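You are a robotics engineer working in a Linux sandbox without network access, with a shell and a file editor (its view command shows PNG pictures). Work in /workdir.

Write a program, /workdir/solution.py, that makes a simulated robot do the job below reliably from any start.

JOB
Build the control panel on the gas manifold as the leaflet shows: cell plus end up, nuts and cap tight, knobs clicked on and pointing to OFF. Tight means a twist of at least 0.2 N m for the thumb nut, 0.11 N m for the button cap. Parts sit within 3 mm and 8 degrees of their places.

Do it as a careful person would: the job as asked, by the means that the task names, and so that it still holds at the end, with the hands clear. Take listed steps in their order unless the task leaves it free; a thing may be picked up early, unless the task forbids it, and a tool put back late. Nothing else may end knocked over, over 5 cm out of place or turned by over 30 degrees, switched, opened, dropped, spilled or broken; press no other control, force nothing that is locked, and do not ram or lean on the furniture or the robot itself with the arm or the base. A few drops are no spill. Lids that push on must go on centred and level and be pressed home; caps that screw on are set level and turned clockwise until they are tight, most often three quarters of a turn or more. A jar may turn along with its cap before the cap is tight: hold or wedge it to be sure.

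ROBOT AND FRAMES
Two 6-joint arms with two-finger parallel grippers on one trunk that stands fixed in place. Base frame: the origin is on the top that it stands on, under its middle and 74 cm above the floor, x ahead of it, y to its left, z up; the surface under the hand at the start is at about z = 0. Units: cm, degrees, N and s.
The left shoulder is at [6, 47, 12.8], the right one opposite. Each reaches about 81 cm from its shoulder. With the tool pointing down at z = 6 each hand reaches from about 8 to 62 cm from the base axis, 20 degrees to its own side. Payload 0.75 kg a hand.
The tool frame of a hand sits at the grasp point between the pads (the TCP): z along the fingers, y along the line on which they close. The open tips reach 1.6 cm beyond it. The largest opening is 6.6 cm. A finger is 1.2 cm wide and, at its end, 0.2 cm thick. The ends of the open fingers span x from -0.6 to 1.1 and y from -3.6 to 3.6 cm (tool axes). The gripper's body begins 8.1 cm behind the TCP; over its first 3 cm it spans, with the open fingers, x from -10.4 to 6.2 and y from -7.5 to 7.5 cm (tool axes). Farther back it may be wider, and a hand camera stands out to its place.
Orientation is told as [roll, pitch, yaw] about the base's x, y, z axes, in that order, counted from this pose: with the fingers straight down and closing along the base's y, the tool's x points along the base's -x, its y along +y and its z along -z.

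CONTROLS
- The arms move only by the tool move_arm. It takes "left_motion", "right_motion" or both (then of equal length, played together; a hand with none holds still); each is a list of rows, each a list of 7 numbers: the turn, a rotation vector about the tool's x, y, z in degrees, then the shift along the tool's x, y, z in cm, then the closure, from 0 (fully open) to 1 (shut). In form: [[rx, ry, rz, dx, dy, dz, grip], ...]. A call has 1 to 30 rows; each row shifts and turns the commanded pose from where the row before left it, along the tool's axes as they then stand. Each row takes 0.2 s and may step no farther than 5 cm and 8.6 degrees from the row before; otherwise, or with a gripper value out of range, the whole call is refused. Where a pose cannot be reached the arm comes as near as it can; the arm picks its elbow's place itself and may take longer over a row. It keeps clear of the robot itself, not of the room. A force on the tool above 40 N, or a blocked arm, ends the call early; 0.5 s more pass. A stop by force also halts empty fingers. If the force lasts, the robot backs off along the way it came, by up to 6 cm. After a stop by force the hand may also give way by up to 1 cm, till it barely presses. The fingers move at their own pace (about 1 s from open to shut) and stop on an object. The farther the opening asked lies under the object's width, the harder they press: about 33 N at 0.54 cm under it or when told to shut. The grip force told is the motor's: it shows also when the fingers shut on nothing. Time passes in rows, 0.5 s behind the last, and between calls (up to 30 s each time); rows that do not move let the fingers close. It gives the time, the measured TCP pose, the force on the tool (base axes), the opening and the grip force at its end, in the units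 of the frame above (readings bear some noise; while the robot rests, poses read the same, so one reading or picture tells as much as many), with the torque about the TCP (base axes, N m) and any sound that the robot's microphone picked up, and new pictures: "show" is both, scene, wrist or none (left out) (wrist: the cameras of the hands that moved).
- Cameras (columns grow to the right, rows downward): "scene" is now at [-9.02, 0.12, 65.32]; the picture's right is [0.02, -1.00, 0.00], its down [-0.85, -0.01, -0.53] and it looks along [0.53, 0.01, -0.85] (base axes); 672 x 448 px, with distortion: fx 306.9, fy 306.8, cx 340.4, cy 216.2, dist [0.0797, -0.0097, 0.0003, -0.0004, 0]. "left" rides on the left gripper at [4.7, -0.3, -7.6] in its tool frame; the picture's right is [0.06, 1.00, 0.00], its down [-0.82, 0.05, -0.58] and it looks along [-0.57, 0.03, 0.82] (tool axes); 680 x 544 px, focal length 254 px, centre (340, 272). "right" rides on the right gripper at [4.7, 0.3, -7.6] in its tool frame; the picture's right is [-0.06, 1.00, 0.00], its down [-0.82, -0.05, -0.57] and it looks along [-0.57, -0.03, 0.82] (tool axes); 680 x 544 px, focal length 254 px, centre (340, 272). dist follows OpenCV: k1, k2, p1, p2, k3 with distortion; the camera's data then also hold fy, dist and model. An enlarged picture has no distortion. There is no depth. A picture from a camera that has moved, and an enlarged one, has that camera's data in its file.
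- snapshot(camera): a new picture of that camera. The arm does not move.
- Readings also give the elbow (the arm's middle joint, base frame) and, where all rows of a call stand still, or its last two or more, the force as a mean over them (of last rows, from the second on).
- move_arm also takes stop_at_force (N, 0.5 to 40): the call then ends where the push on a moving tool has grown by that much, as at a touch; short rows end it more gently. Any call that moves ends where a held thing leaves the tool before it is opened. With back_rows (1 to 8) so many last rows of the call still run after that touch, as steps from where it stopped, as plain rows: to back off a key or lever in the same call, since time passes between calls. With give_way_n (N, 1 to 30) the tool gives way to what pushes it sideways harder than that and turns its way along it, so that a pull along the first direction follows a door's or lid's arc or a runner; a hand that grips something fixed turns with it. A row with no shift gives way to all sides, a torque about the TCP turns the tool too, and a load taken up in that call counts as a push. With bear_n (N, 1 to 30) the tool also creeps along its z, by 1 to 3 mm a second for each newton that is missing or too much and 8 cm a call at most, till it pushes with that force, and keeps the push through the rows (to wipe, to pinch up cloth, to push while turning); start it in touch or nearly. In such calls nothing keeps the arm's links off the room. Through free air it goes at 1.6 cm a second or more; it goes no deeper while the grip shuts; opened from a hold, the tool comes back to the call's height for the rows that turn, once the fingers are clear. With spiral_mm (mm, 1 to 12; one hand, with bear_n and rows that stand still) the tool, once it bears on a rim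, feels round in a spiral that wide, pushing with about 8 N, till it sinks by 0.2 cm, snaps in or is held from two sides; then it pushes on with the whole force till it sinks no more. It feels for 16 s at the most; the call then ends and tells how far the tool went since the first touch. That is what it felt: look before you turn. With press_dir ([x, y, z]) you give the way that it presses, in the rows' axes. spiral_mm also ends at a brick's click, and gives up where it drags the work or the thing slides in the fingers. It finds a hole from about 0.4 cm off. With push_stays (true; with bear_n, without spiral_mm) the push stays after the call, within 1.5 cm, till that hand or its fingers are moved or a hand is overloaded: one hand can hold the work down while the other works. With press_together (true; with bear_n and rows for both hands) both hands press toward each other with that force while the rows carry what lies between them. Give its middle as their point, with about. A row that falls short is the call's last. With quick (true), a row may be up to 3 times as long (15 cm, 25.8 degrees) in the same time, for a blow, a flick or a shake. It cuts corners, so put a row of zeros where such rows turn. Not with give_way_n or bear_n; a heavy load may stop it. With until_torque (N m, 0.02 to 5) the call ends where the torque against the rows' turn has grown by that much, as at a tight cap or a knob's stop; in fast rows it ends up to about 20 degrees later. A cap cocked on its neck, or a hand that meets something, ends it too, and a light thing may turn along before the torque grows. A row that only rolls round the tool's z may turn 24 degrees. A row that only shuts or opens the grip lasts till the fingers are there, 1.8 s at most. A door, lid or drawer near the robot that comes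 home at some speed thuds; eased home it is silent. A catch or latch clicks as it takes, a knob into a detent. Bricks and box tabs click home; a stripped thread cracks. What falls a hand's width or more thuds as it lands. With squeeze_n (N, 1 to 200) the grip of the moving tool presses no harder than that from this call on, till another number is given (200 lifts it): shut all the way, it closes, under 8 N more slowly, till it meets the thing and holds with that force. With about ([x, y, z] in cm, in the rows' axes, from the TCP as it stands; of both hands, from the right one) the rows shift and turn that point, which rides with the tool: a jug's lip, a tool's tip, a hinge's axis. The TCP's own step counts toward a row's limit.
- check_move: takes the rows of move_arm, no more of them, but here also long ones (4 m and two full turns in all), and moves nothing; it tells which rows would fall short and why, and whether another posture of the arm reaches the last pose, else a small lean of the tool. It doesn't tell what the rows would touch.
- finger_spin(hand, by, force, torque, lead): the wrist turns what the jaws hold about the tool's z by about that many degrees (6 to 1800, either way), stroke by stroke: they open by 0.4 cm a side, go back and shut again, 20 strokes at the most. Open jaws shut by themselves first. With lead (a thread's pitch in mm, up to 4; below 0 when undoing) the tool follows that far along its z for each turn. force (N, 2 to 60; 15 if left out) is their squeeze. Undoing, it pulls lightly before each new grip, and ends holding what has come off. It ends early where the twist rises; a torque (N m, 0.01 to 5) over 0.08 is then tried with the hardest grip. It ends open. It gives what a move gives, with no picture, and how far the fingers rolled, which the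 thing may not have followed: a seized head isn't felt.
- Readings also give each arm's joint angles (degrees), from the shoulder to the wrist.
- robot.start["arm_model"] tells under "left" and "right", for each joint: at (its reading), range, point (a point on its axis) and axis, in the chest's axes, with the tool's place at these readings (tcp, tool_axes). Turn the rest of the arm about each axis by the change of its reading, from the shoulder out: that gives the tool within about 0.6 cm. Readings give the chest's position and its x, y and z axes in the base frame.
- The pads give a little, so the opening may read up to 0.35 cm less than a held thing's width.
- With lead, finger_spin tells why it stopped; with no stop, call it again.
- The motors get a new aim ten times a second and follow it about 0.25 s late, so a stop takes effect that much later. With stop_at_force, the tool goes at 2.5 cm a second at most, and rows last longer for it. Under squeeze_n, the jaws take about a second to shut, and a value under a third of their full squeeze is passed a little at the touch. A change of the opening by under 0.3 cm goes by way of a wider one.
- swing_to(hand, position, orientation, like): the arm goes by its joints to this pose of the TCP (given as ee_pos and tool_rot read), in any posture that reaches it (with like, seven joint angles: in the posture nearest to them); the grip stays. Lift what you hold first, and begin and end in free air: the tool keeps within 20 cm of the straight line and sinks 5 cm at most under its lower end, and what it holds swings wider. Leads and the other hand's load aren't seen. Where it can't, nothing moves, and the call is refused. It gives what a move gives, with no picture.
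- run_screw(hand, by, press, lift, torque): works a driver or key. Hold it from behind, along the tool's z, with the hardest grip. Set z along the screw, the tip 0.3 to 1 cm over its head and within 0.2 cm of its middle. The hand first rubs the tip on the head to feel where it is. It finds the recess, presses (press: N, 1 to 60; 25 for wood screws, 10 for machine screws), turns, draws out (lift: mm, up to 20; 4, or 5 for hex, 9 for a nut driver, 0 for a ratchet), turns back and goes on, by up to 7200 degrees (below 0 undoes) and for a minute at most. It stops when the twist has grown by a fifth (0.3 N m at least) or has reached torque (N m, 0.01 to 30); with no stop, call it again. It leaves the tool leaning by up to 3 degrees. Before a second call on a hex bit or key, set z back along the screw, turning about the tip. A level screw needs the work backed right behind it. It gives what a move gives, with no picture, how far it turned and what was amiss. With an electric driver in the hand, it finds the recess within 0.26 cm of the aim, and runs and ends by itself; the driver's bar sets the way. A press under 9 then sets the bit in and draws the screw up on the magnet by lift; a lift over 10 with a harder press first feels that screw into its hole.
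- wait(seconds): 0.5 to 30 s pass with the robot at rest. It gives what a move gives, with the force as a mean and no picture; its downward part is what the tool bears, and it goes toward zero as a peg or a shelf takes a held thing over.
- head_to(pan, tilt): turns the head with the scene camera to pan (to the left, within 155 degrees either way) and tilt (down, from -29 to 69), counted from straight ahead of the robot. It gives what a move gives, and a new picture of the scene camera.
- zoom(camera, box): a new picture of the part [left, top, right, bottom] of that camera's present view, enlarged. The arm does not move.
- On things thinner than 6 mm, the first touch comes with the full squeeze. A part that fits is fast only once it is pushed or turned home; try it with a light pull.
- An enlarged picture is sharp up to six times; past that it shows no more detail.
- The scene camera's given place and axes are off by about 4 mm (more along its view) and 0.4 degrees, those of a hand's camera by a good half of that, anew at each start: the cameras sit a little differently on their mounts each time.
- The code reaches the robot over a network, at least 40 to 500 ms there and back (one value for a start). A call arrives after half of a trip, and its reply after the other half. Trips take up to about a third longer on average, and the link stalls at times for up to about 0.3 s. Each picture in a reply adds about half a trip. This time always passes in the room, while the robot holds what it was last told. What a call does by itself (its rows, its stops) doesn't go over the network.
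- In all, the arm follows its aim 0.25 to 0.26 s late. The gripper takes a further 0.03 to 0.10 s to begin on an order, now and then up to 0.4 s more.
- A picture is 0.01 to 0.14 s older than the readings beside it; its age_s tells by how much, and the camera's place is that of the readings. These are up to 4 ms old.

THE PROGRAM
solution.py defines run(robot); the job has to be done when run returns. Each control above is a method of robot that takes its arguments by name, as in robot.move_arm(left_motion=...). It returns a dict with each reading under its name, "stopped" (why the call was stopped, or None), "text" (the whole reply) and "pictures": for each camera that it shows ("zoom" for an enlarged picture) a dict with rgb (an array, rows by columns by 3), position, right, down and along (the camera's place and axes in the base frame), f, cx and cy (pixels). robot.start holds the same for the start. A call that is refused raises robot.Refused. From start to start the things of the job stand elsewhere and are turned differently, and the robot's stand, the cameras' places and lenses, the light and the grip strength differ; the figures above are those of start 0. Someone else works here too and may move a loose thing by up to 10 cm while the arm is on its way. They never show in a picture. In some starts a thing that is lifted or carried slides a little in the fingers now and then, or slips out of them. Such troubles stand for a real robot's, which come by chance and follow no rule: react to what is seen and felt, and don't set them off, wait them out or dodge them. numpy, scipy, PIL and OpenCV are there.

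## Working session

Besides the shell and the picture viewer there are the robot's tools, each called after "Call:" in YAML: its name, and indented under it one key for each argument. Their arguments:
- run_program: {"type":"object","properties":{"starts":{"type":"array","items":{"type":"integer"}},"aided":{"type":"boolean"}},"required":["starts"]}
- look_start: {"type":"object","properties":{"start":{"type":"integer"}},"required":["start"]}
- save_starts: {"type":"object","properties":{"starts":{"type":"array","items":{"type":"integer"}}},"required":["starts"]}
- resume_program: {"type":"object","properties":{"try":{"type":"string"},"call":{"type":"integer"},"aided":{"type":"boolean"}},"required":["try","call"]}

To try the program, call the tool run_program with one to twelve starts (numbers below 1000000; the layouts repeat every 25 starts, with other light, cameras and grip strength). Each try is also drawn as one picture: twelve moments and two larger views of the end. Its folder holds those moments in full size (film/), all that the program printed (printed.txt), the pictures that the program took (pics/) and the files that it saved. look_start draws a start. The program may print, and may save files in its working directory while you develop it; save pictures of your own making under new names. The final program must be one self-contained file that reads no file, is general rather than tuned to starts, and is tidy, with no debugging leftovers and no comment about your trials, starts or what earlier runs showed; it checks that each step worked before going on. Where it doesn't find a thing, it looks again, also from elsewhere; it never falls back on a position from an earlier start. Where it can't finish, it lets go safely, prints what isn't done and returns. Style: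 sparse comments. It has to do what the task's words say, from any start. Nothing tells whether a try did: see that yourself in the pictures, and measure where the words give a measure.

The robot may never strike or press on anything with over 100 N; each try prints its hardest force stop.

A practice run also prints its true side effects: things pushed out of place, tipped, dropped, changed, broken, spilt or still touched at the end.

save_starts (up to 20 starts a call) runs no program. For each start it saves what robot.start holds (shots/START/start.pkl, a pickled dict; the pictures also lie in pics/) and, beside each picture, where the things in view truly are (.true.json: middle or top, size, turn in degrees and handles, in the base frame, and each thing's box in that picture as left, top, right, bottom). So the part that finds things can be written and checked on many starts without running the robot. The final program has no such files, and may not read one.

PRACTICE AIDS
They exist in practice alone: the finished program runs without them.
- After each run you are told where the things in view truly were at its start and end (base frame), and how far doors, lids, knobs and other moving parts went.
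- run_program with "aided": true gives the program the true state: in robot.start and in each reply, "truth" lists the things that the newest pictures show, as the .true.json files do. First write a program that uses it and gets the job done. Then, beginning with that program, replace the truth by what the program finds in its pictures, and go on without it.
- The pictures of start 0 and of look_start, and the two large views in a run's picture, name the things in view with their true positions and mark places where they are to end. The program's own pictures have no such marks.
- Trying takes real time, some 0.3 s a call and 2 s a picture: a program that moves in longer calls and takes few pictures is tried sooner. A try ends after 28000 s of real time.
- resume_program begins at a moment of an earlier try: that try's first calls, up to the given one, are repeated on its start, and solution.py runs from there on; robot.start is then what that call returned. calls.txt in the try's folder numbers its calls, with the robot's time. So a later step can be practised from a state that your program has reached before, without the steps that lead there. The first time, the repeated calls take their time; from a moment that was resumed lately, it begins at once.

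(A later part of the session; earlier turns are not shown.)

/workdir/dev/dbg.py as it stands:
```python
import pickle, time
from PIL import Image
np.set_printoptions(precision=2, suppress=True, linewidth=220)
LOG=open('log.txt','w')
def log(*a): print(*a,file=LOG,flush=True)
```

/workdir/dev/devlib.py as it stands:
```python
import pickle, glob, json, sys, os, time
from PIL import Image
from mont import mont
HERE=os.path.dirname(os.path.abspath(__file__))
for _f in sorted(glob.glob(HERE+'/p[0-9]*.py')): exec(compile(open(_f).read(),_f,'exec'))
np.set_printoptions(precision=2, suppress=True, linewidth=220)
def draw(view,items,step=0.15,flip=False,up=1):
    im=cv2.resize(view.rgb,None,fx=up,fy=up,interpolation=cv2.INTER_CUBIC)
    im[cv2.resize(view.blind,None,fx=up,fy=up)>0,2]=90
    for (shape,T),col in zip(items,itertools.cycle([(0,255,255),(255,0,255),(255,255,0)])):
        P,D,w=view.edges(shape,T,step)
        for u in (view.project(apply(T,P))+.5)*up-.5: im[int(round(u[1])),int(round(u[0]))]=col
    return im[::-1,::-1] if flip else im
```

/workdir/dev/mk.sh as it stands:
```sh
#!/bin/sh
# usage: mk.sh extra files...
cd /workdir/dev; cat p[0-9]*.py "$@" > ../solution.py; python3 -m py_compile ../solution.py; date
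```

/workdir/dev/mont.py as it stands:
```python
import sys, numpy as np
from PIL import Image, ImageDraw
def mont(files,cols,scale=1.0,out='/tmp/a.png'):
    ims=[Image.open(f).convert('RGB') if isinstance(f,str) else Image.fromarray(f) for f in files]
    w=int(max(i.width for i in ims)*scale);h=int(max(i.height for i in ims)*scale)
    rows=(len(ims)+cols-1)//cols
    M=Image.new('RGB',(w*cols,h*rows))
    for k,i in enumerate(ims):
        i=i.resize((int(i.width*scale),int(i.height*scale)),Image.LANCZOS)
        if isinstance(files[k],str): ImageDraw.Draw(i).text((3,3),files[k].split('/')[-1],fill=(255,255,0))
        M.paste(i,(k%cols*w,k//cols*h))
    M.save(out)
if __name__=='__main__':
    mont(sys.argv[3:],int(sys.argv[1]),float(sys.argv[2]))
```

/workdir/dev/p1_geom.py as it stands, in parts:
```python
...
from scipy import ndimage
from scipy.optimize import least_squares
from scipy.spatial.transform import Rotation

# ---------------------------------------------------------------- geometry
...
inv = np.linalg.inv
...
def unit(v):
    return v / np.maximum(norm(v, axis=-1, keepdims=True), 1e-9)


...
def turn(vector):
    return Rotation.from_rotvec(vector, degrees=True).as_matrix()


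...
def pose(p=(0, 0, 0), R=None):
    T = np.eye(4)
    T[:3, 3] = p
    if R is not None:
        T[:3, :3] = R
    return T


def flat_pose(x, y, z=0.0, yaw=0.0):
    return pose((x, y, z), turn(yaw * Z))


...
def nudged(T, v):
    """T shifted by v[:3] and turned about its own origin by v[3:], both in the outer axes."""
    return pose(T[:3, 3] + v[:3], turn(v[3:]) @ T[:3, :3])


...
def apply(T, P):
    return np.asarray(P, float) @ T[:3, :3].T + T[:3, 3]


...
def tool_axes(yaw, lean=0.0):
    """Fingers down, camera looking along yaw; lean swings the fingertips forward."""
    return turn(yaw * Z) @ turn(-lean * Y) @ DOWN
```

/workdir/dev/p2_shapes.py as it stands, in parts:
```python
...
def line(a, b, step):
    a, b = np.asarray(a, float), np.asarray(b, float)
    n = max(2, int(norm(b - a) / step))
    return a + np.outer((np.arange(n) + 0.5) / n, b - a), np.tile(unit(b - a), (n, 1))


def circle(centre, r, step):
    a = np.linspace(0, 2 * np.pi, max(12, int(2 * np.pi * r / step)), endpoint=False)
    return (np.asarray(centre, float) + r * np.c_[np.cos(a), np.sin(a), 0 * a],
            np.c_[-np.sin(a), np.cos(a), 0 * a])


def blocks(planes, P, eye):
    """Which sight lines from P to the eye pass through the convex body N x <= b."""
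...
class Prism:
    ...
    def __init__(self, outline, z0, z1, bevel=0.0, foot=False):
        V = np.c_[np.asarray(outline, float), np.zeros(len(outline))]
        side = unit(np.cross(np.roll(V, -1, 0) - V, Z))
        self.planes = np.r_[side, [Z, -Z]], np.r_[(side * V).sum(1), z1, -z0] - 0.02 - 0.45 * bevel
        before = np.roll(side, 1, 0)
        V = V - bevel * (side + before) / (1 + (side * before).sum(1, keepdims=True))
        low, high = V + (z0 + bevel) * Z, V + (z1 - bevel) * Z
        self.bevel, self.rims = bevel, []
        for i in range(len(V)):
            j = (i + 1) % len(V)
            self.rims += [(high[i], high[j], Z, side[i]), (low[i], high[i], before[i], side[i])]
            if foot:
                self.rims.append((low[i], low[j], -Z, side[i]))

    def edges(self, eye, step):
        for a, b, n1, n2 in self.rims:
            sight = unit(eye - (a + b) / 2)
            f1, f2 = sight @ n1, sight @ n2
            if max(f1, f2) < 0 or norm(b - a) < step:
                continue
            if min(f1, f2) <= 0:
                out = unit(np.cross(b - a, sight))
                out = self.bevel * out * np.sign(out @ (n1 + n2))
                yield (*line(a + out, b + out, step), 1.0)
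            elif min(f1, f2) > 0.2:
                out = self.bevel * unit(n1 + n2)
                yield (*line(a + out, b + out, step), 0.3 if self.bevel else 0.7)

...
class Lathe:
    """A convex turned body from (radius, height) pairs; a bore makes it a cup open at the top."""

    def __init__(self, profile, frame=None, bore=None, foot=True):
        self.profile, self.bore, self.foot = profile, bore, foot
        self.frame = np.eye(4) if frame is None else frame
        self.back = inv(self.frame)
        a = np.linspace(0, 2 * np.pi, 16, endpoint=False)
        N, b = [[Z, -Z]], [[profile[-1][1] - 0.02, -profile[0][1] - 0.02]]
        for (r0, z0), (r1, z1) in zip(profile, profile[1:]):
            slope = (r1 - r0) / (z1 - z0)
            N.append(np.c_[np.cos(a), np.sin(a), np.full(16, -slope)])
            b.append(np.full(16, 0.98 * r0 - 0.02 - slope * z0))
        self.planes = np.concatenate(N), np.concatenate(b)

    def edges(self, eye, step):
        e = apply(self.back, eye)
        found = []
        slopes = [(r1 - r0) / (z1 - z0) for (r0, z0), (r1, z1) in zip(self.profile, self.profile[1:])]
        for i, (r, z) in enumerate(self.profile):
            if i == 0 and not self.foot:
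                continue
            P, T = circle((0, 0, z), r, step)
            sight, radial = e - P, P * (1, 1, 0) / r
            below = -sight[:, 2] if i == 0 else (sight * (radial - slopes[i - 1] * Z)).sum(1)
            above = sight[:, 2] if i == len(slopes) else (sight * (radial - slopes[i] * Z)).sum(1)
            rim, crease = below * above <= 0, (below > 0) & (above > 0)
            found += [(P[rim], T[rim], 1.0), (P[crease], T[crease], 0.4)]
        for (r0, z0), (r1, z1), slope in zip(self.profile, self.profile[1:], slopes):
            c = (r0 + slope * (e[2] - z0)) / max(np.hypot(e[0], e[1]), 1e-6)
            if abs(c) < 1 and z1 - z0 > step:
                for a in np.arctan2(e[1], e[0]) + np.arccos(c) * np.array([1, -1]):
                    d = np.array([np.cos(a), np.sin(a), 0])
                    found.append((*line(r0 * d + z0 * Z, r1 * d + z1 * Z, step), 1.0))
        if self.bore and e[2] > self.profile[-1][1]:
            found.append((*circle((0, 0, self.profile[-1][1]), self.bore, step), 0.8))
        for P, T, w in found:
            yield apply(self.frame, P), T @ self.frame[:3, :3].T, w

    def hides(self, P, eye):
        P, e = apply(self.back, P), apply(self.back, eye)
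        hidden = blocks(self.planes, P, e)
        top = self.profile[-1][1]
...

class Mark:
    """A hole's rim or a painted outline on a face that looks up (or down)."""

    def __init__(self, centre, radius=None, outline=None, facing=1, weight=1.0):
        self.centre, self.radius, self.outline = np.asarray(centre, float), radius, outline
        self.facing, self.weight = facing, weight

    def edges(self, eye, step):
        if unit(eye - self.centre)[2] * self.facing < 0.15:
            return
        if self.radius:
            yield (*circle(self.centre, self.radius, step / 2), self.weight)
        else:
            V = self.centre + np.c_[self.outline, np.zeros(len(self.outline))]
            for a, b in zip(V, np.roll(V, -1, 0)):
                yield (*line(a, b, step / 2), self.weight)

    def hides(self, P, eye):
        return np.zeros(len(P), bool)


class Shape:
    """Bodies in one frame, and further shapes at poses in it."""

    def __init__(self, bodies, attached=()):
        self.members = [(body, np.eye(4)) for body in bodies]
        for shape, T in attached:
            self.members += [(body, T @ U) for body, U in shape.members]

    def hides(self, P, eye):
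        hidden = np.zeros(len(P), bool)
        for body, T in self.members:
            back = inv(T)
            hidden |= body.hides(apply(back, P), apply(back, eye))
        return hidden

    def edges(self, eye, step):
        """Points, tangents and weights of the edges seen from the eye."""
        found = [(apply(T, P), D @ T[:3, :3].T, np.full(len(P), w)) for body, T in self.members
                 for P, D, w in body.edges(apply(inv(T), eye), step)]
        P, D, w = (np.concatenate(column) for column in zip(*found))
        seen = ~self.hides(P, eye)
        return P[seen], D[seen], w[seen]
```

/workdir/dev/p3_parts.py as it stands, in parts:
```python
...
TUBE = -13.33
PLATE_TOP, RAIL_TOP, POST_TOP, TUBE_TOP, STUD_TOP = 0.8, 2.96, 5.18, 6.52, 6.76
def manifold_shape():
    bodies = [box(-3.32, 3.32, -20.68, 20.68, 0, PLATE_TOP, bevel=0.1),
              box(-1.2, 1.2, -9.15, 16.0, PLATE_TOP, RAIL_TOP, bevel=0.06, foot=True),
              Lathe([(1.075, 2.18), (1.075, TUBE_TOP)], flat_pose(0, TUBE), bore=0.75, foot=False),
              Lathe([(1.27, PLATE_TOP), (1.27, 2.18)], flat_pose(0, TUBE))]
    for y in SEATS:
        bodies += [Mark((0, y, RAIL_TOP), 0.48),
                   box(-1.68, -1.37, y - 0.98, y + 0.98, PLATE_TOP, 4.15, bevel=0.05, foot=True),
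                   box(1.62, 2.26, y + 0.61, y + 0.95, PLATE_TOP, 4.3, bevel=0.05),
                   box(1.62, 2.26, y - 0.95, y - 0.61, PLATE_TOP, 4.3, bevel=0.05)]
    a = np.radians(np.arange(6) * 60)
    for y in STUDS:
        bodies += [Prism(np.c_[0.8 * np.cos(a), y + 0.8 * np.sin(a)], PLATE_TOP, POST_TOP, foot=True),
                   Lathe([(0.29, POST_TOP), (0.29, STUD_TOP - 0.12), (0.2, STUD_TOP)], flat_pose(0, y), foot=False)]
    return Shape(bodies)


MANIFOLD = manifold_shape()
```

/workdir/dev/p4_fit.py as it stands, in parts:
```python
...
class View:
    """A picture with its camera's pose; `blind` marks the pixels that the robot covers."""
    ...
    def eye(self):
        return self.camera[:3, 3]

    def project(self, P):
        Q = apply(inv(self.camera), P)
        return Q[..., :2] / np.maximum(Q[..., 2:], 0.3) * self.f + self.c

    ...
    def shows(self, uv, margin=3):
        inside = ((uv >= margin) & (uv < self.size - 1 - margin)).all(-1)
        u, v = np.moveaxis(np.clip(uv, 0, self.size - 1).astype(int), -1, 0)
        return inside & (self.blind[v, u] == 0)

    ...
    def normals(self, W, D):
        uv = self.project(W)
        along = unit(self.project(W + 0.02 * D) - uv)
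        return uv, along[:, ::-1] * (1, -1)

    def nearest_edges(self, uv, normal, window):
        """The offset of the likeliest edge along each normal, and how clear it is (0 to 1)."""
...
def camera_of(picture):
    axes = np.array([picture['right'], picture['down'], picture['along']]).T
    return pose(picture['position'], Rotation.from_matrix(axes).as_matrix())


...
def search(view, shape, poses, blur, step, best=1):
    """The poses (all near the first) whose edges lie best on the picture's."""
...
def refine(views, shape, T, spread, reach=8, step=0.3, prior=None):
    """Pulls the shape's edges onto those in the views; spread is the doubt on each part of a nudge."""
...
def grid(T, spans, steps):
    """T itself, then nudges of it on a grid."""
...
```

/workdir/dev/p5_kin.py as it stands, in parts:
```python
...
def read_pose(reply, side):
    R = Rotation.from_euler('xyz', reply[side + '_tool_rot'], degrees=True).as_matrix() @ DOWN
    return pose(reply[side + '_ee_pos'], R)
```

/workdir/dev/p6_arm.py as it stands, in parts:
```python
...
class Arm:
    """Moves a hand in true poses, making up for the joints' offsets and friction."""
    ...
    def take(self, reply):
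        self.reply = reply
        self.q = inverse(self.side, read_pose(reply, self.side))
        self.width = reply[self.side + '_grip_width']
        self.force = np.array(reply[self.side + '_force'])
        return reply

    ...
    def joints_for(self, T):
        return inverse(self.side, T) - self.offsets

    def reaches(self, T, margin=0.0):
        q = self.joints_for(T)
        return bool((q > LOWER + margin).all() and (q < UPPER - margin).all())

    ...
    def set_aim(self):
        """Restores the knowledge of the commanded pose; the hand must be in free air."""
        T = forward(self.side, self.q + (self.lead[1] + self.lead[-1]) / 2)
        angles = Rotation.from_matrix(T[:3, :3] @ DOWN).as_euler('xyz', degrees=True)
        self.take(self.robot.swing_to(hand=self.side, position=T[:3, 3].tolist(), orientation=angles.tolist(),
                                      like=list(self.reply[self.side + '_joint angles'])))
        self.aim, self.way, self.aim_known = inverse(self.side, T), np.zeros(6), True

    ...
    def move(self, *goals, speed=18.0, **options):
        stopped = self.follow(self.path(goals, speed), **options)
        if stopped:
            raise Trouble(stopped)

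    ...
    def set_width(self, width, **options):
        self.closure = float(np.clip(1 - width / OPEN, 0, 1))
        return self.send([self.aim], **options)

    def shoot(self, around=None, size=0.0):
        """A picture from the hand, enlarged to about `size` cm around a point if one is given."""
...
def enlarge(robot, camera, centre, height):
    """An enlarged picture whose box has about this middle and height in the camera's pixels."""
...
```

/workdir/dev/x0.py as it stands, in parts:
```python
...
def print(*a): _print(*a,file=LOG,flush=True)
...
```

View /tmp/a.png

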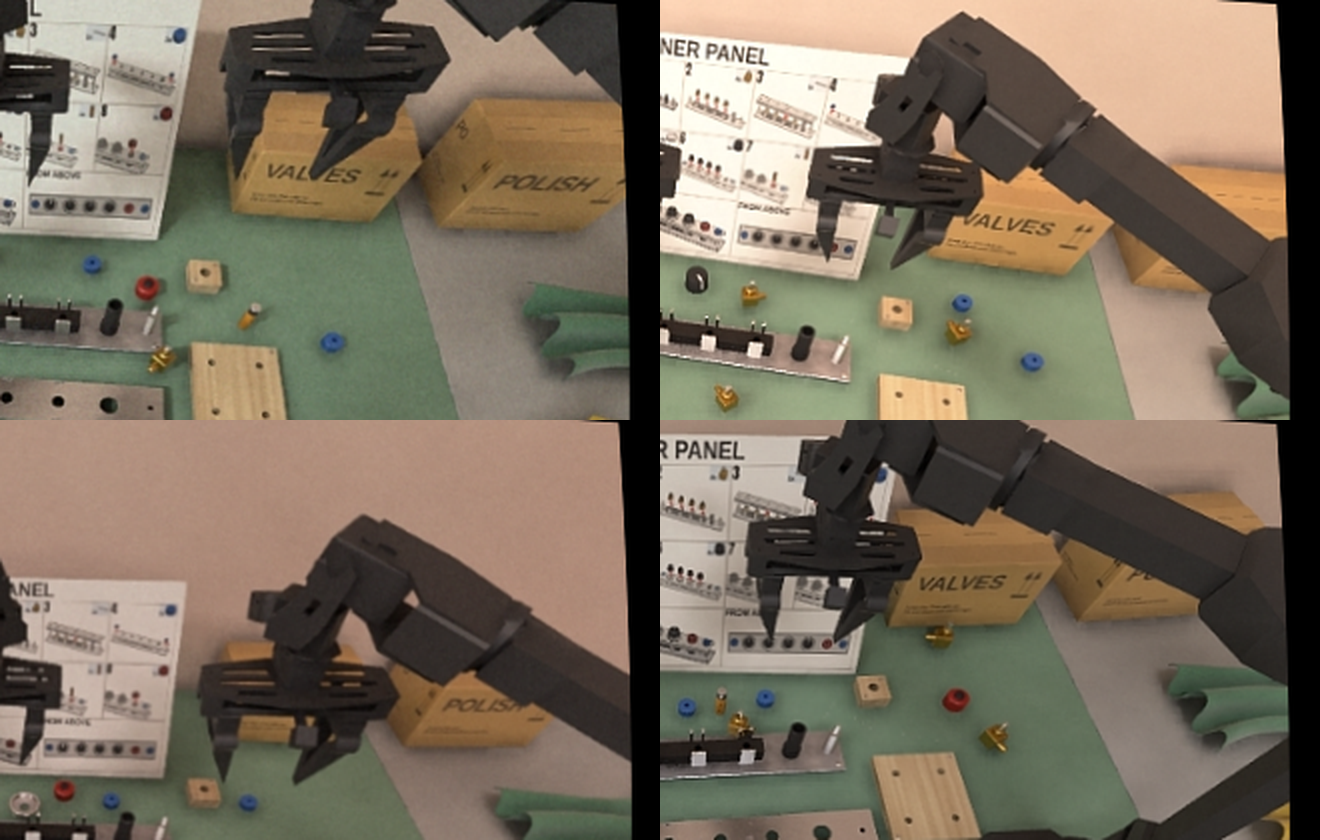

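```bash
cd /workdir/dev; python3 - <<'E'
import re
s=open('p1_geom.py').read()
s=s.replace("from scipy.optimize import least_squares\n","from scipy.optimize import least_squares\nfrom scipy.spatial import ConvexHull\n")
open('p1_geom.py','w').write(s)
s=open('p2_shapes.py').read()
s=s.replace("""        before = np.roll(side, 1, 0)
""","""        self.bounds = V.min(0) + z0 * Z, V.max(0) + z1 * Z
        before = np.roll(side, 1, 0)
""")
s=s.replace('''    """A convex turned body from (radius, height) pairs; a bore makes it a cup open at the top."""

    def __init__(self, profile, frame=None, bore=None, foot=True):
        self.profile, self.bore, self.foot = profile, bore, foot
        self.frame = np.eye(4) if frame is None else frame
        self.back = inv(self.frame)
''','''    """A convex turned body from (radius, height) pairs; a bore makes it a cup open at the top."""

    def __init__(self, profile, bore=None, foot=True):
        self.profile, self.bore, self.foot = profile, bore, foot
        r = max(profile)[0]
        self.bounds = (-r, -r, profile[0][1]), (r, r, profile[-1][1])
''')
s=s.replace("""    def edges(self, eye, step):
        e = apply(self.back, eye)
        found = []
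""","""    def edges(self, e, step):
        found = []
""")
s=s.replace("""        for P, T, w in found:
            yield apply(self.frame, P), T @ self.frame[:3, :3].T, w

    def hides(self, P, eye):
        P, e = apply(self.back, P), apply(self.back, eye)
""","""        return found

    def hides(self, P, e):
""")
s=s.replace('''class Mark:
    """A hole's rim or a painted outline on a face that looks up (or down)."""
''','''class Hull:
    """The convex body around some corners."""

    def __init__(self, corners):
        self.corners = np.array(corners, float)
        faces = np.unique(ConvexHull(self.corners).equations.round(6), axis=0)
        self.planes = faces[:, :3], -faces[:, 3]
        self.bounds = self.corners.min(0), self.corners.max(0)

    def hides(self, P, eye):
        return blocks(self.planes, P, eye)


class Mark:
    """A hole's rim or a painted outline on a face that looks up (or down)."""

    planes = None
''')
i=s.index('class Shape:')
s=s[:i]+'''class Shape:
    """Bodies and other shapes, each alone or as a pair with its pose."""

    def __init__(self, *items):
        self.members, self.clouds = [], {}
        for item in items:
            item, T = item if isinstance(item, tuple) else (item, np.eye(4))
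            inner = item.members if isinstance(item, Shape) else [(item, np.eye(4), None)]
            self.members += [(body, T @ U, inv(T @ U)) for body, U, _ in inner]

    def hides(self, P, eye):
        hidden = np.zeros(len(P), bool)
        for body, _, back in self.members:
            if body.planes:
                hidden |= body.hides(apply(back, P), apply(back, eye))
        return hidden

    def edges(self, eye, step):
        """Points, tangents and weights of the edges seen from the eye."""
        found = [(apply(T, P), D @ T[:3, :3].T, np.full(len(P), w)) for body, T, back in self.members
                 for P, D, w in body.edges(apply(back, eye), step)]
        P, D, w = (np.concatenate(column) for column in zip(*found))
        seen = ~self.hides(P, eye)
        return P[seen], D[seen], w[seen]

    def cloud(self, step):
        """Points on the surface, about a step apart."""
        if step not in self.clouds:
            found = []
            for body, T, _ in self.members:
                if body.planes:
                    axes = [np.linspace(a, b, int((b - a) / step) + 2) for a, b in zip(*body.bounds)]
                    P = np.stack(np.meshgrid(*axes), -1).reshape(-1, 3)
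                    outside = P @ body.planes[0].T - body.planes[1]
                    depth, face = outside.max(1), outside.argmax(1)
                    skin = np.abs(depth) < 0.6 * step
                    found.append(apply(T, (P - (depth - 0.02)[:, None] * body.planes[0][face])[skin]))
            self.clouds[step] = np.concatenate(found)
        return self.clouds[step]


'''
s=s.replace("""                yield (*line(a, b, step / 2), self.weight)

    def hides(self, P, eye):
        return np.zeros(len(P), bool)
""","""                yield (*line(a, b, step / 2), self.weight)
""")
open('p2_shapes.py','w').write(s)
s=open('p3_parts.py').read()
s=s.replace("Lathe([(1.075, 2.18), (1.075, TUBE_TOP)], flat_pose(0, TUBE), bore=0.75, foot=False)","(Lathe([(1.075, 2.18), (1.075, TUBE_TOP)], bore=0.75, foot=False), flat_pose(0, TUBE))")
s=s.replace("Lathe([(1.27, PLATE_TOP), (1.27, 2.18)], flat_pose(0, TUBE))","(Lathe([(1.27, PLATE_TOP), (1.27, 2.18)]), flat_pose(0, TUBE))")
s=s.replace("Lathe([(0.29, POST_TOP), (0.29, STUD_TOP - 0.12), (0.2, STUD_TOP)], flat_pose(0, y), foot=False)","(Lathe([(0.29, POST_TOP), (0.29, STUD_TOP - 0.12), (0.2, STUD_TOP)], foot=False), flat_pose(0, y))")
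s=s.replace("Shape(bodies)","Shape(*bodies)")
open('p3_parts.py','w').write(s)
E
cat > e1.py <<'E'
def save(name,obj): pickle.dump(obj,open(name+'.pkl','wb'))
def look_pose(arm,point,yaw,lean,distance,off=13):
    R=tool_axes(yaw,lean); d=R@turn(-off*Y)@Z
    return pose(point-distance*d-R@arm.mount[:3,3],R)
def run(robot):
    arms=[Arm(robot,s) for s in('left','right')]
    for a,s in zip(arms,(1,-1)):
        a.set_aim(); a.move(pose([27,46*s,25],tool_axes(0)))
    D={}
    D['scene']=robot.snapshot(camera='scene')['pictures']['scene']; v=View(D['scene'])
    D['tiles']=[enlarge(robot,'scene',v.project(np.array([x,y,0.])),170) for x in(48,18) for y in(28,-28)]
    M=search(v,MANIFOLD,grid(flat_pose(38,0),[10,10,0,0,0,12],[.5,.5,1,1,1,1.5]),2.5,.8)[0]
    M=refine([v],MANIFOLD,M,[2,2,1e-3,1e-3,1e-3,3],reach=3).T; D['M']=M
    for a,s in zip(arms,(1,-1)):
        a.move(pose([30,44*s,16],tool_axes(0)))
        D['f'+a.side]=[]
        for w in(6.6,4.4,2.2,0):
            a.set_width(w); a.take(robot.wait(seconds=.5))
            D['f'+a.side].append((a.width,robot.snapshot(camera=a.side)['pictures'][a.side],enlarge(robot,a.side,(340,270),210)))
        a.set_width(6.6)
        D['c'+a.side]=[]
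        for y,yaw,lean,dist in[(12,0,10,22),(14,-50,0,22),(10,45,20,22),(6,90,25,24),(12,90,0,22),(14,135,0,22),(12,180,10,22),(14,230,10,22)]:
            P=apply(M,(0,s*y,3)); T=look_pose(a,P,-s*yaw,lean,dist)
            log(a.side,T[:3,3],a.joints_for(T),a.reaches(T))
            if not a.reaches(T,1): continue
            a.move(T); vw=a.shoot(P,30)
            D['c'+a.side].append((vw.q,dict(rgb=vw.rgb,f=vw.f,cx=vw.c[0],cy=vw.c[1]),a.given_mount))
        a.move(pose([27,46*s,25],tool_axes(0)))
    D['start']=robot.start
    save('D',D)
E
./mk.sh dbg.py e1.py
```

```text
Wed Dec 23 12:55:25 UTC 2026
```

Call:
run_program:
  starts: [2,5,13]

```text
start 2: the program ran to its end; ended at 100 s after 75 calls; force stops 0; side effects: none; picture: runs/011_start2/film.png
truly, at the start (base frame, cm): panel fascia middle [17.9, 4.8, 0.9], turned -90.0 degrees; gas valve middle [40.4, 11.3, 2.6], turned 53.0 degrees; dial ring middle [39.5, 26.1, 0.6], turned -177.0 degrees; gas valve middle [6.5, -29.3, 2.6], turned -166.0 degrees; dial ring middle [19.0, 43.7, 0.6], turned 134.0 degrees; gas valve middle [24.6, -15.1, 2.6], turned 45.0 degrees; dial ring middle [3.3, 24.9, 0.6], turned 11.0 degrees; gas valve middle [8.4, -16.1, 2.6], turned 171.0 degrees; dial ring middle [44.1, 35.3, 0.6], turned 57.0 degrees; igniter cell middle [32.6, -27.8, 2.5], turned 88.0 degrees; valve knob middle [9.4, 16.2, 1.3], turned 158.0 degrees; valve knob middle [21.9, 52.3, 1.3], turned -128.0 degrees; valve knob middle [32.7, 33.8, 1.3], turned 83.0 degrees; valve knob middle [24.7, 18.1, 1.3], turned -12.0 degrees; thumb nut middle [41.0, -5.8, 0.9], turned -71.0 degrees; thumb nut middle [30.2, -39.5, 0.9], turned 11.0 degrees
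truly, at the end (base frame, cm): panel fascia middle [17.9, 4.8, 0.9], turned -90.0 degrees; gas valve middle [40.4, 11.3, 2.6], turned 53.0 degrees; dial ring middle [39.5, 26.1, 0.6], turned -177.0 degrees; gas valve middle [6.5, -29.3, 2.6], turned -166.0 degrees; dial ring middle [19.0, 43.7, 0.6], turned 134.0 degrees; gas valve middle [24.6, -15.1, 2.6], turned 45.0 degrees; dial ring middle [3.3, 24.9, 0.6], turned 11.0 degrees; gas valve middle [8.4, -16.1, 2.6], turned 171.0 degrees; dial ring middle [44.1, 35.3, 0.6], turned 57.0 degrees; igniter cell middle [32.6, -27.8, 2.5], turned 88.0 degrees; valve knob middle [9.4, 16.2, 1.3], turned 158.0 degrees; valve knob middle [21.9, 52.3, 1.3], turned -128.0 degrees; valve knob middle [32.7, 33.8, 1.3], turned 83.0 degrees; valve knob middle [24.7, 18.1, 1.3], turned -12.0 degrees; thumb nut middle [41.0, -5.8, 0.9], turned -71.0 degrees; thumb nut middle [30.2, -39.5, 0.9], turned 11.0 degrees

start 5: the program ran to its end; ended at 90 s after 75 calls; force stops 0; side effects: none; picture: runs/011_start5/film.png
truly, at the start (base frame, cm): panel fascia middle [20.8, -6.3, 0.9], turned -95.0 degrees; gas valve middle [21.0, -49.0, 1.2], turned 175.0 degrees; dial ring middle [8.2, 13.5, 0.6], turned 89.0 degrees; gas valve middle [39.3, -30.6, 2.6], turned 8.0 degrees; dial ring middle [35.1, 32.2, 0.6], turned -148.0 degrees; gas valve middle [45.2, -38.7, 2.6], turned 134.0 degrees; dial ring middle [25.6, 38.6, 0.6], turned -141.0 degrees; gas valve middle [54.5, -39.9, 2.6], turned -62.0 degrees; dial ring middle [49.5, 25.9, 0.6], turned 118.0 degrees; igniter cell middle [45.1, 4.3, 2.5], turned 133.0 degrees; valve knob middle [27.9, 27.6, 1.3], turned 179.0 degrees; valve knob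 middle [52.4, 34.0, 1.3], turned -5.0 degrees; valve knob middle [15.8, 25.7, 1.3], turned 81.0 degrees; valve knob middle [34.8, 23.6, 1.3], turned -152.0 degrees; thumb nut middle [15.7, -37.4, 0.9], turned -100.0 degrees; thumb nut middle [43.3, -6.0, 0.9], turned 129.0 degrees
truly, at the end (base frame, cm): panel fascia middle [20.8, -6.3, 0.9], turned -95.0 degrees; gas valve middle [21.0, -49.0, 1.2], turned 175.0 degrees; dial ring middle [8.2, 13.5, 0.6], turned 89.0 degrees; gas valve middle [39.3, -30.6, 2.6], turned 8.0 degrees; dial ring middle [35.1, 32.2, 0.6], turned -148.0 degrees; gas valve middle [45.2, -38.7, 2.6], turned 134.0 degrees; dial ring middle [25.6, 38.6, 0.6], turned -141.0 degrees; gas valve middle [54.5, -39.9, 2.6], turned -62.0 degrees; dial ring middle [49.5, 25.9, 0.6], turned 118.0 degrees; igniter cell middle [45.1, 4.3, 2.5], turned 133.0 degrees; valve knob middle [27.9, 27.6, 1.3], turned 179.0 degrees; valve knob middle [52.4, 34.0, 1.3], turned -5.0 degrees; valve knob middle [15.8, 25.7, 1.3], turned 81.0 degrees; valve knob middle [34.8, 23.6, 1.3], turned -152.0 degrees; thumb nut middle [15.7, -37.4, 0.9], turned -100.0 degrees; thumb nut middle [43.3, -6.0, 0.9], turned 129.0 degrees

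start 13: the program ran to its end; ended at 100 s after 73 calls; force stops 0; side effects: none; picture: runs/011_start13/film.png
truly, at the start (base frame, cm): panel fascia middle [27.1, -4.5, 0.9], turned -90.0 degrees; gas valve middle [55.4, -48.0, 2.6], turned -127.0 degrees; dial ring middle [15.5, 13.9, 0.6], turned -100.0 degrees; gas valve middle [44.8, -39.2, 2.6], turned -112.0 degrees; dial ring middle [26.6, 32.2, 0.6], turned 158.0 degrees; gas valve middle [34.3, -3.2, 2.6], turned 140.0 degrees; dial ring middle [48.8, 12.0, 0.6], turned 161.0 degrees; gas valve middle [20.1, -25.9, 2.6], turned 141.0 degrees; dial ring middle [53.4, 34.2, 0.6], turned 157.0 degrees; igniter cell middle [49.8, -23.7, 2.5], turned 61.0 degrees; valve knob middle [43.2, 27.1, 1.3], turned 3.0 degrees; valve knob middle [32.9, 23.7, 1.3], turned 96.0 degrees; valve knob middle [53.9, 20.2, 1.3], turned -106.0 degrees; valve knob middle [52.9, 43.2, 1.3], turned -75.0 degrees; thumb nut middle [48.5, -15.9, 0.9], turned -156.0 degrees; thumb nut middle [59.4, -33.5, 0.9], turned -158.0 degrees
truly, at the end (base frame, cm): panel fascia middle [27.1, -4.5, 0.9], turned -90.0 degrees; gas valve middle [55.4, -48.0, 2.6], turned -127.0 degrees; dial ring middle [15.5, 13.9, 0.6], turned -100.0 degrees; gas valve middle [44.8, -39.2, 2.6], turned -112.0 degrees; dial ring middle [26.6, 32.2, 0.6], turned 158.0 degrees; gas valve middle [34.3, -3.2, 2.6], turned 140.0 degrees; dial ring middle [48.8, 12.0, 0.6], turned 161.0 degrees; gas valve middle [20.1, -25.9, 2.6], turned 141.0 degrees; dial ring middle [53.4, 34.2, 0.6], turned 157.0 degrees; igniter cell middle [49.8, -23.7, 2.5], turned 61.0 degrees; valve knob middle [43.2, 27.1, 1.3], turned 3.0 degrees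; valve knob middle [32.9, 23.7, 1.3], turned 96.0 degrees; valve knob middle [53.9, 20.2, 1.3], turned -106.0 degrees; valve knob middle [52.9, 43.2, 1.3], turned -75.0 degrees; thumb nut middle [48.5, -15.9, 0.9], turned -156.0 degrees; thumb nut middle [59.4, -33.5, 0.9], turned -158.0 degrees
```

```bash
cd /workdir/dev; cat ../runs/011_start2/log.txt; cat > t1.py <<'E'
from devlib import *
D=pickle.load(open('../runs/011_start2/D.pkl','rb'))
print([(w,z['f'],z['cx'],z['cy']) for w,p,z in D['fright']])
mont([p['rgb'] for w,p,z in D['fright'][1:]]+[z['rgb'] for w,p,z in D['fright'][1:]],3,.66)
E
python3 t1.py
```

```text
left [27.75 16.93 16.68] [-58.7   11.11  91.35   8.95  72.51 -61.02] True
left [30.1  18.62 16.95] [-49.67  14.66  85.88   0.    79.47 -99.67] True
left [27.05 18.44 16.  ] [-55.64   0.02 106.69   4.5   53.68 -12.68] True
left [30.69 18.11 17.08] [-39.64   5.93  99.63 -22.12  59.81  59.12] True
left [30.7  17.01 16.95] [-50.53  17.65  82.02   0.    80.33  39.47] True
left [30.85 18.76 16.95] [-48.65  15.36  84.98   0.    79.66  86.35] True
left [33.19 16.48 16.68] [-44.87  26.22  71.24  -7.04  89.66 135.61] True
left [32.05 16.47 16.68] [ -49.57   26.88   70.28    0.08   92.84 -179.57] False
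right [27.81 -7.58 16.62] [65.05 26.65 70.74 -9.25 78.51 66.57] True
right [30.07 -9.31 16.87] [ 57.44  29.02  66.18   0.    84.81 107.44] True
right [27.14 -9.   15.96] [63.82 15.06 89.66 -7.6  56.51 21.97] True
right [30.73 -8.59 17.05] [ 50.47  18.32  84.57  18.35  58.67 -46.58] True
right [30.72 -7.52 16.87] [ 57.95  32.93  60.21   0.    86.87 -32.05] True
right [30.79 -9.25 16.87] [ 56.71  29.93  64.8    0.    85.27 -78.29] True
right [33.06 -7.01 16.62] [  52.65   41.61   47.21    8.     97.21 -126.77] True
right [31.9  -7.1  16.62] [  56.54   43.44   44.12    1.16  102.37 -173.31] False
[(6.6, 657.4, 340.0, 277.2), (4.4, 657.4, 340.0, 277.2), (2.2, 657.4, 340.0, 277.2), (0.0, 657.4, 340.0, 277.2)]
```

View /tmp/a.png

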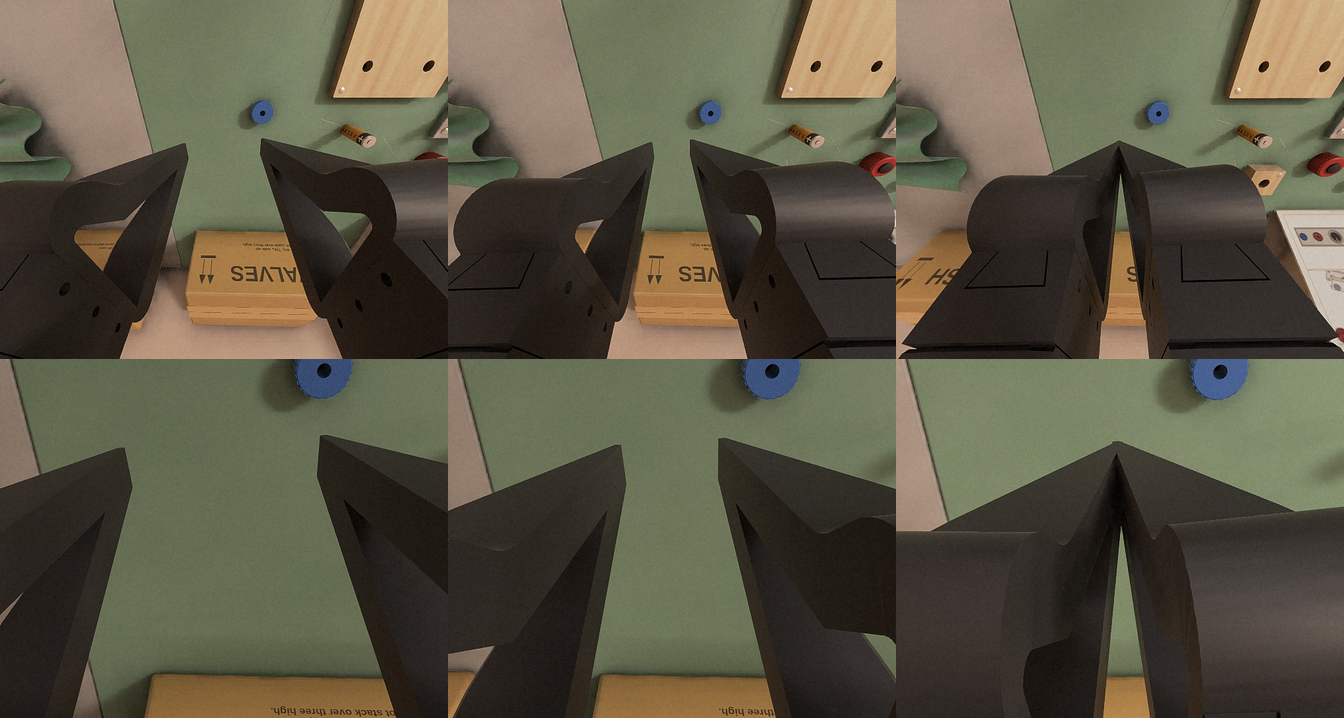

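```bash
cd /workdir/dev; cat > fing.py <<'E'
from devlib import *
def wires(m,w):
    xa,xb,zt,t,kx,ky,mx,my,y0=m; out=[]
    for s in(1,-1):
        A=np.array([xa,w/2+y0,zt]);B=np.array([xb,w/2+y0,zt]);C=A+t*Y; S=np.array([1,s,1])
        for a,b,n in[(A+.15*(B-A),B-.15*(B-A),8),(B+.2*np.array([-kx,ky,-1]),B+3*np.array([-kx,ky,-1]),24),(C+.15*np.array([mx,my,-1]),C+1.6*np.array([mx,my,-1]),20)]:
            out.append((S*(a+np.outer(np.linspace(0,1,n),b-a)),np.tile(S*unit(b-a),(n,1))))
    return [np.concatenate(c) for c in zip(*out)]
G=[]
for st in(2,5,13):
    D=pickle.load(open(f'../runs/011_start{st}/D.pkl','rb'))
    for h in('left','right'):
        mt=inv(read_pose(D['start'],h))@camera_of(D['start']['pictures'][h])
        G.append((mt,[(w,View(z,mt)) for w,p,z in D['f'+h][:3]]))
for st in range(20):
    if st in(2,5,13): continue
    S=pickle.load(open(f'../shots/{st}/start.pkl','rb'))
    for h in('left','right'):
        mt=inv(read_pose(S,h))@camera_of(S['pictures'][h]); G.append((mt,[(6.6,View(S['pictures'][h],mt))]))
m=np.array([.5,-.5,1.6,.15,.33,.06,.33,.35,0]); X6=np.zeros((len(G),6)); sp=np.array([.25]*3+[.25]*3)
for win in(9,7,5,3,2,1.5,1.2,1,1):
    H=np.diag([1,1,1,1,1,1,1,1,1.]); b=np.zeros(9); keep=[];rms=[]
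    for gi,(mt,vs) in enumerate(G):
        Js=[];Jm=[];R=[]
        for w,v in vs:
            k=v.f/254; v.camera=nudged(mt,X6[gi]); P,Dr=wires(m,w); uv,n=v.normals(P,Dr); at,cl=v.nearest_edges(uv,n,max(1.5,win*k))
            sw=np.sqrt(cl*v.shows(uv)/(1+(at/(.7*win*k+.5))**2)**2)/(.3*win*k+.7)
            Jm.append(np.array([((v.project(wires(m+1e-4*e,w)[0])-uv)*n).sum(1)/1e-4 for e in np.eye(9)]).T*sw[:,None]); c=[]
            for e in np.eye(6):
                v.camera=nudged(mt,X6[gi]+1e-4*e); c.append(((v.project(P)-uv)*n).sum(1)/1e-4)
            Js.append(np.array(c).T*sw[:,None]); R.append(at*sw); rms.append(np.median(np.abs(at)))
        Js,Jm,R=map(np.concatenate,(Js,Jm,R)); A=inv(Js.T@Js+np.diag(1/sp**2)); g=Js.T@R-X6[gi]/sp**2; B=Js.T@Jm
        H+=Jm.T@Jm-B.T@A@B; b+=Jm.T@R-B.T@A@g; keep.append((A,g,B))
    d=np.linalg.solve(H,b); m+=d
    for gi,(A,g,B) in enumerate(keep): X6[gi]+=A@(g-B@d)
    print(win,m.round(3).tolist(),np.mean(rms[:18]).round(2),np.mean(rms[18:]).round(2))
print(np.sqrt(np.diag(inv(H))).round(3)); print(X6[:6]); print(X6.std(0),X6.mean(0),np.abs(X6).max(0))
ims=[]
for gi in(1,2):
  for w,v in G[gi][1]:
    v.camera=nudged(G[gi][0],X6[gi]); im=v.rgb.copy()
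    for u in v.project(wires(m,w)[0]).round().astype(int): cv2.circle(im,tuple(map(int,u)),1,(255,0,255),-1)
    ims.append(im)
mont(ims,3,.6)
E
python3 fing.py
```

```text
9 [0.714, -0.274, 1.718, 0.194, 0.427, 0.115, 0.275, -0.017, 0.037] 14.19 5.25
7 [0.764, -0.161, 1.646, 0.302, 0.369, 0.104, 0.294, -0.004, -0.014] 3.87 1.73
5 [0.762, -0.147, 1.644, 0.369, 0.375, 0.106, 0.279, 0.063, -0.017] 1.37 0.58
3 [0.763, -0.146, 1.642, 0.369, 0.374, 0.106, 0.26, 0.184, -0.017] 1.18 0.38
2 [0.785, -0.151, 1.635, 0.318, 0.369, 0.104, 0.232, 0.313, -0.016] 0.88 0.25
1.5 [0.808, -0.155, 1.631, 0.25, 0.366, 0.102, 0.21, 0.4, -0.015] 0.52 0.16
1.2 [0.817, -0.157, 1.629, 0.223, 0.365, 0.102, 0.203, 0.425, -0.014] 0.39 0.13
1 [0.82, -0.158, 1.628, 0.217, 0.364, 0.102, 0.202, 0.429, -0.013] 0.37 0.12
1 [0.82, -0.158, 1.626, 0.217, 0.364, 0.102, 0.202, 0.429, -0.013] 0.37 0.11
[0.04 0.04 0.04 0.04 0.01 0.   0.01 0.03 0.  ]
[[ 0.06 -0.08 -0.03 -0.17 -0.04 -0.09]
 [-0.17  0.03 -0.03  0.05 -0.01  0.25]
 [-0.16  0.08  0.1  -0.08  0.04 -0.09]
 [ 0.17  0.33 -0.18  0.11  0.08  0.13]
 [-0.11 -0.14 -0.06 -0.17 -0.11 -0.06]
 [ 0.26  0.26  0.15  0.16  0.01 -0.01]]
[0.19 0.15 0.26 0.09 0.05 0.16] [ 0.   -0.    0.   -0.   -0.   -0.01] [0.47 0.33 1.   0.21 0.14 0.32]
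```

View /tmp/a.png

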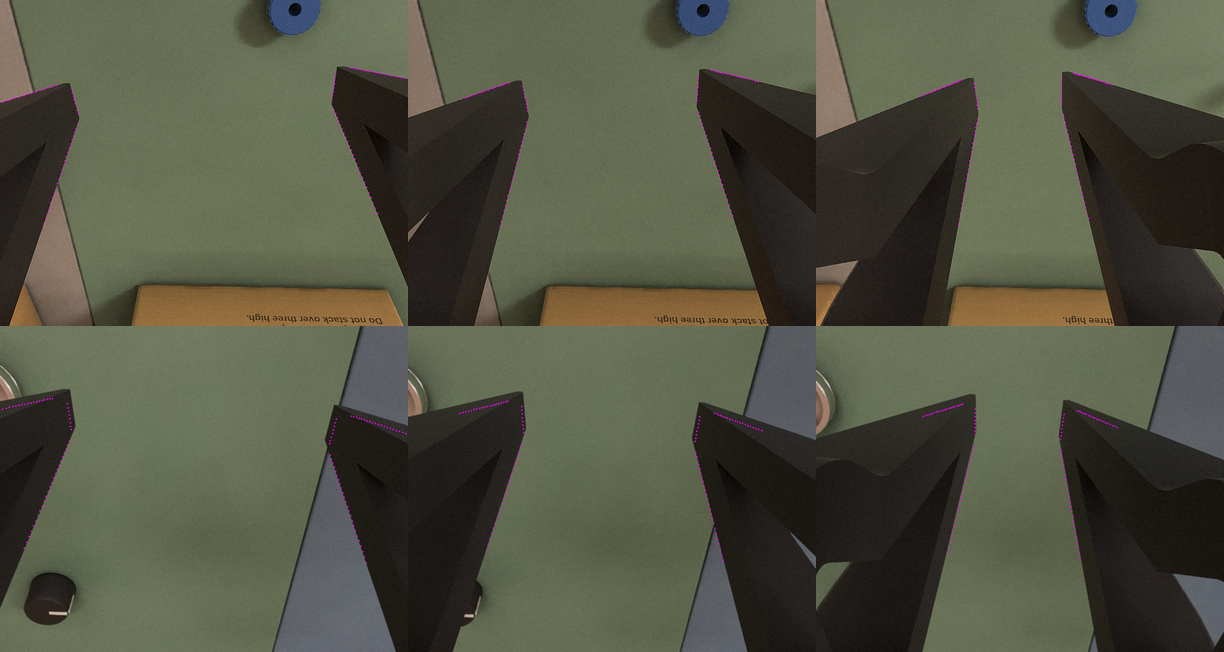

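```bash
cd /workdir/dev; sed -i 's/^m=np.array(\[.5,-.5.*0\]);/m=np.array([.82,-.158,1.626,.217,.364,.102,.202,.429,-.013]);/; s/for win in(9,7,5/for win in(12,12,9,7,5/' fing.py; python3 fing.py | tail -10; cat > t1.py <<'E'
from devlib import *
D=pickle.load(open('../runs/011_start5/D.pkl','rb'))
mont([p['rgb'] for q,p,m in D['cright']]+[D['tiles'][1]['rgb']],4,.5)
E
python3 t1.py
```

```text
1 [0.853, -0.127, 1.592, 0.216, 0.359, 0.099, 0.203, 0.426, -0.013] 0.21 0.08
1 [0.853, -0.127, 1.591, 0.216, 0.359, 0.099, 0.203, 0.426, -0.013] 0.21 0.08
[0.04 0.04 0.04 0.03 0.01 0.   0.01 0.03 0.  ]
[[ 0.08 -0.08 -0.07 -0.17 -0.02 -0.09]
 [-0.14  0.03 -0.07  0.04  0.01  0.25]
 [-0.16  0.06 -0.29 -0.21 -0.1  -0.08]
 [ 0.2   0.33 -0.22  0.1   0.1   0.12]
 [-0.08 -0.14 -0.1  -0.16 -0.09 -0.06]
 [ 0.29  0.26  0.11  0.15  0.03 -0.02]]
[0.19 0.15 0.22 0.1  0.05 0.2 ] [ 0.    0.01 -0.   -0.02 -0.    0.01] [0.44 0.36 0.54 0.24 0.14 0.72]
```

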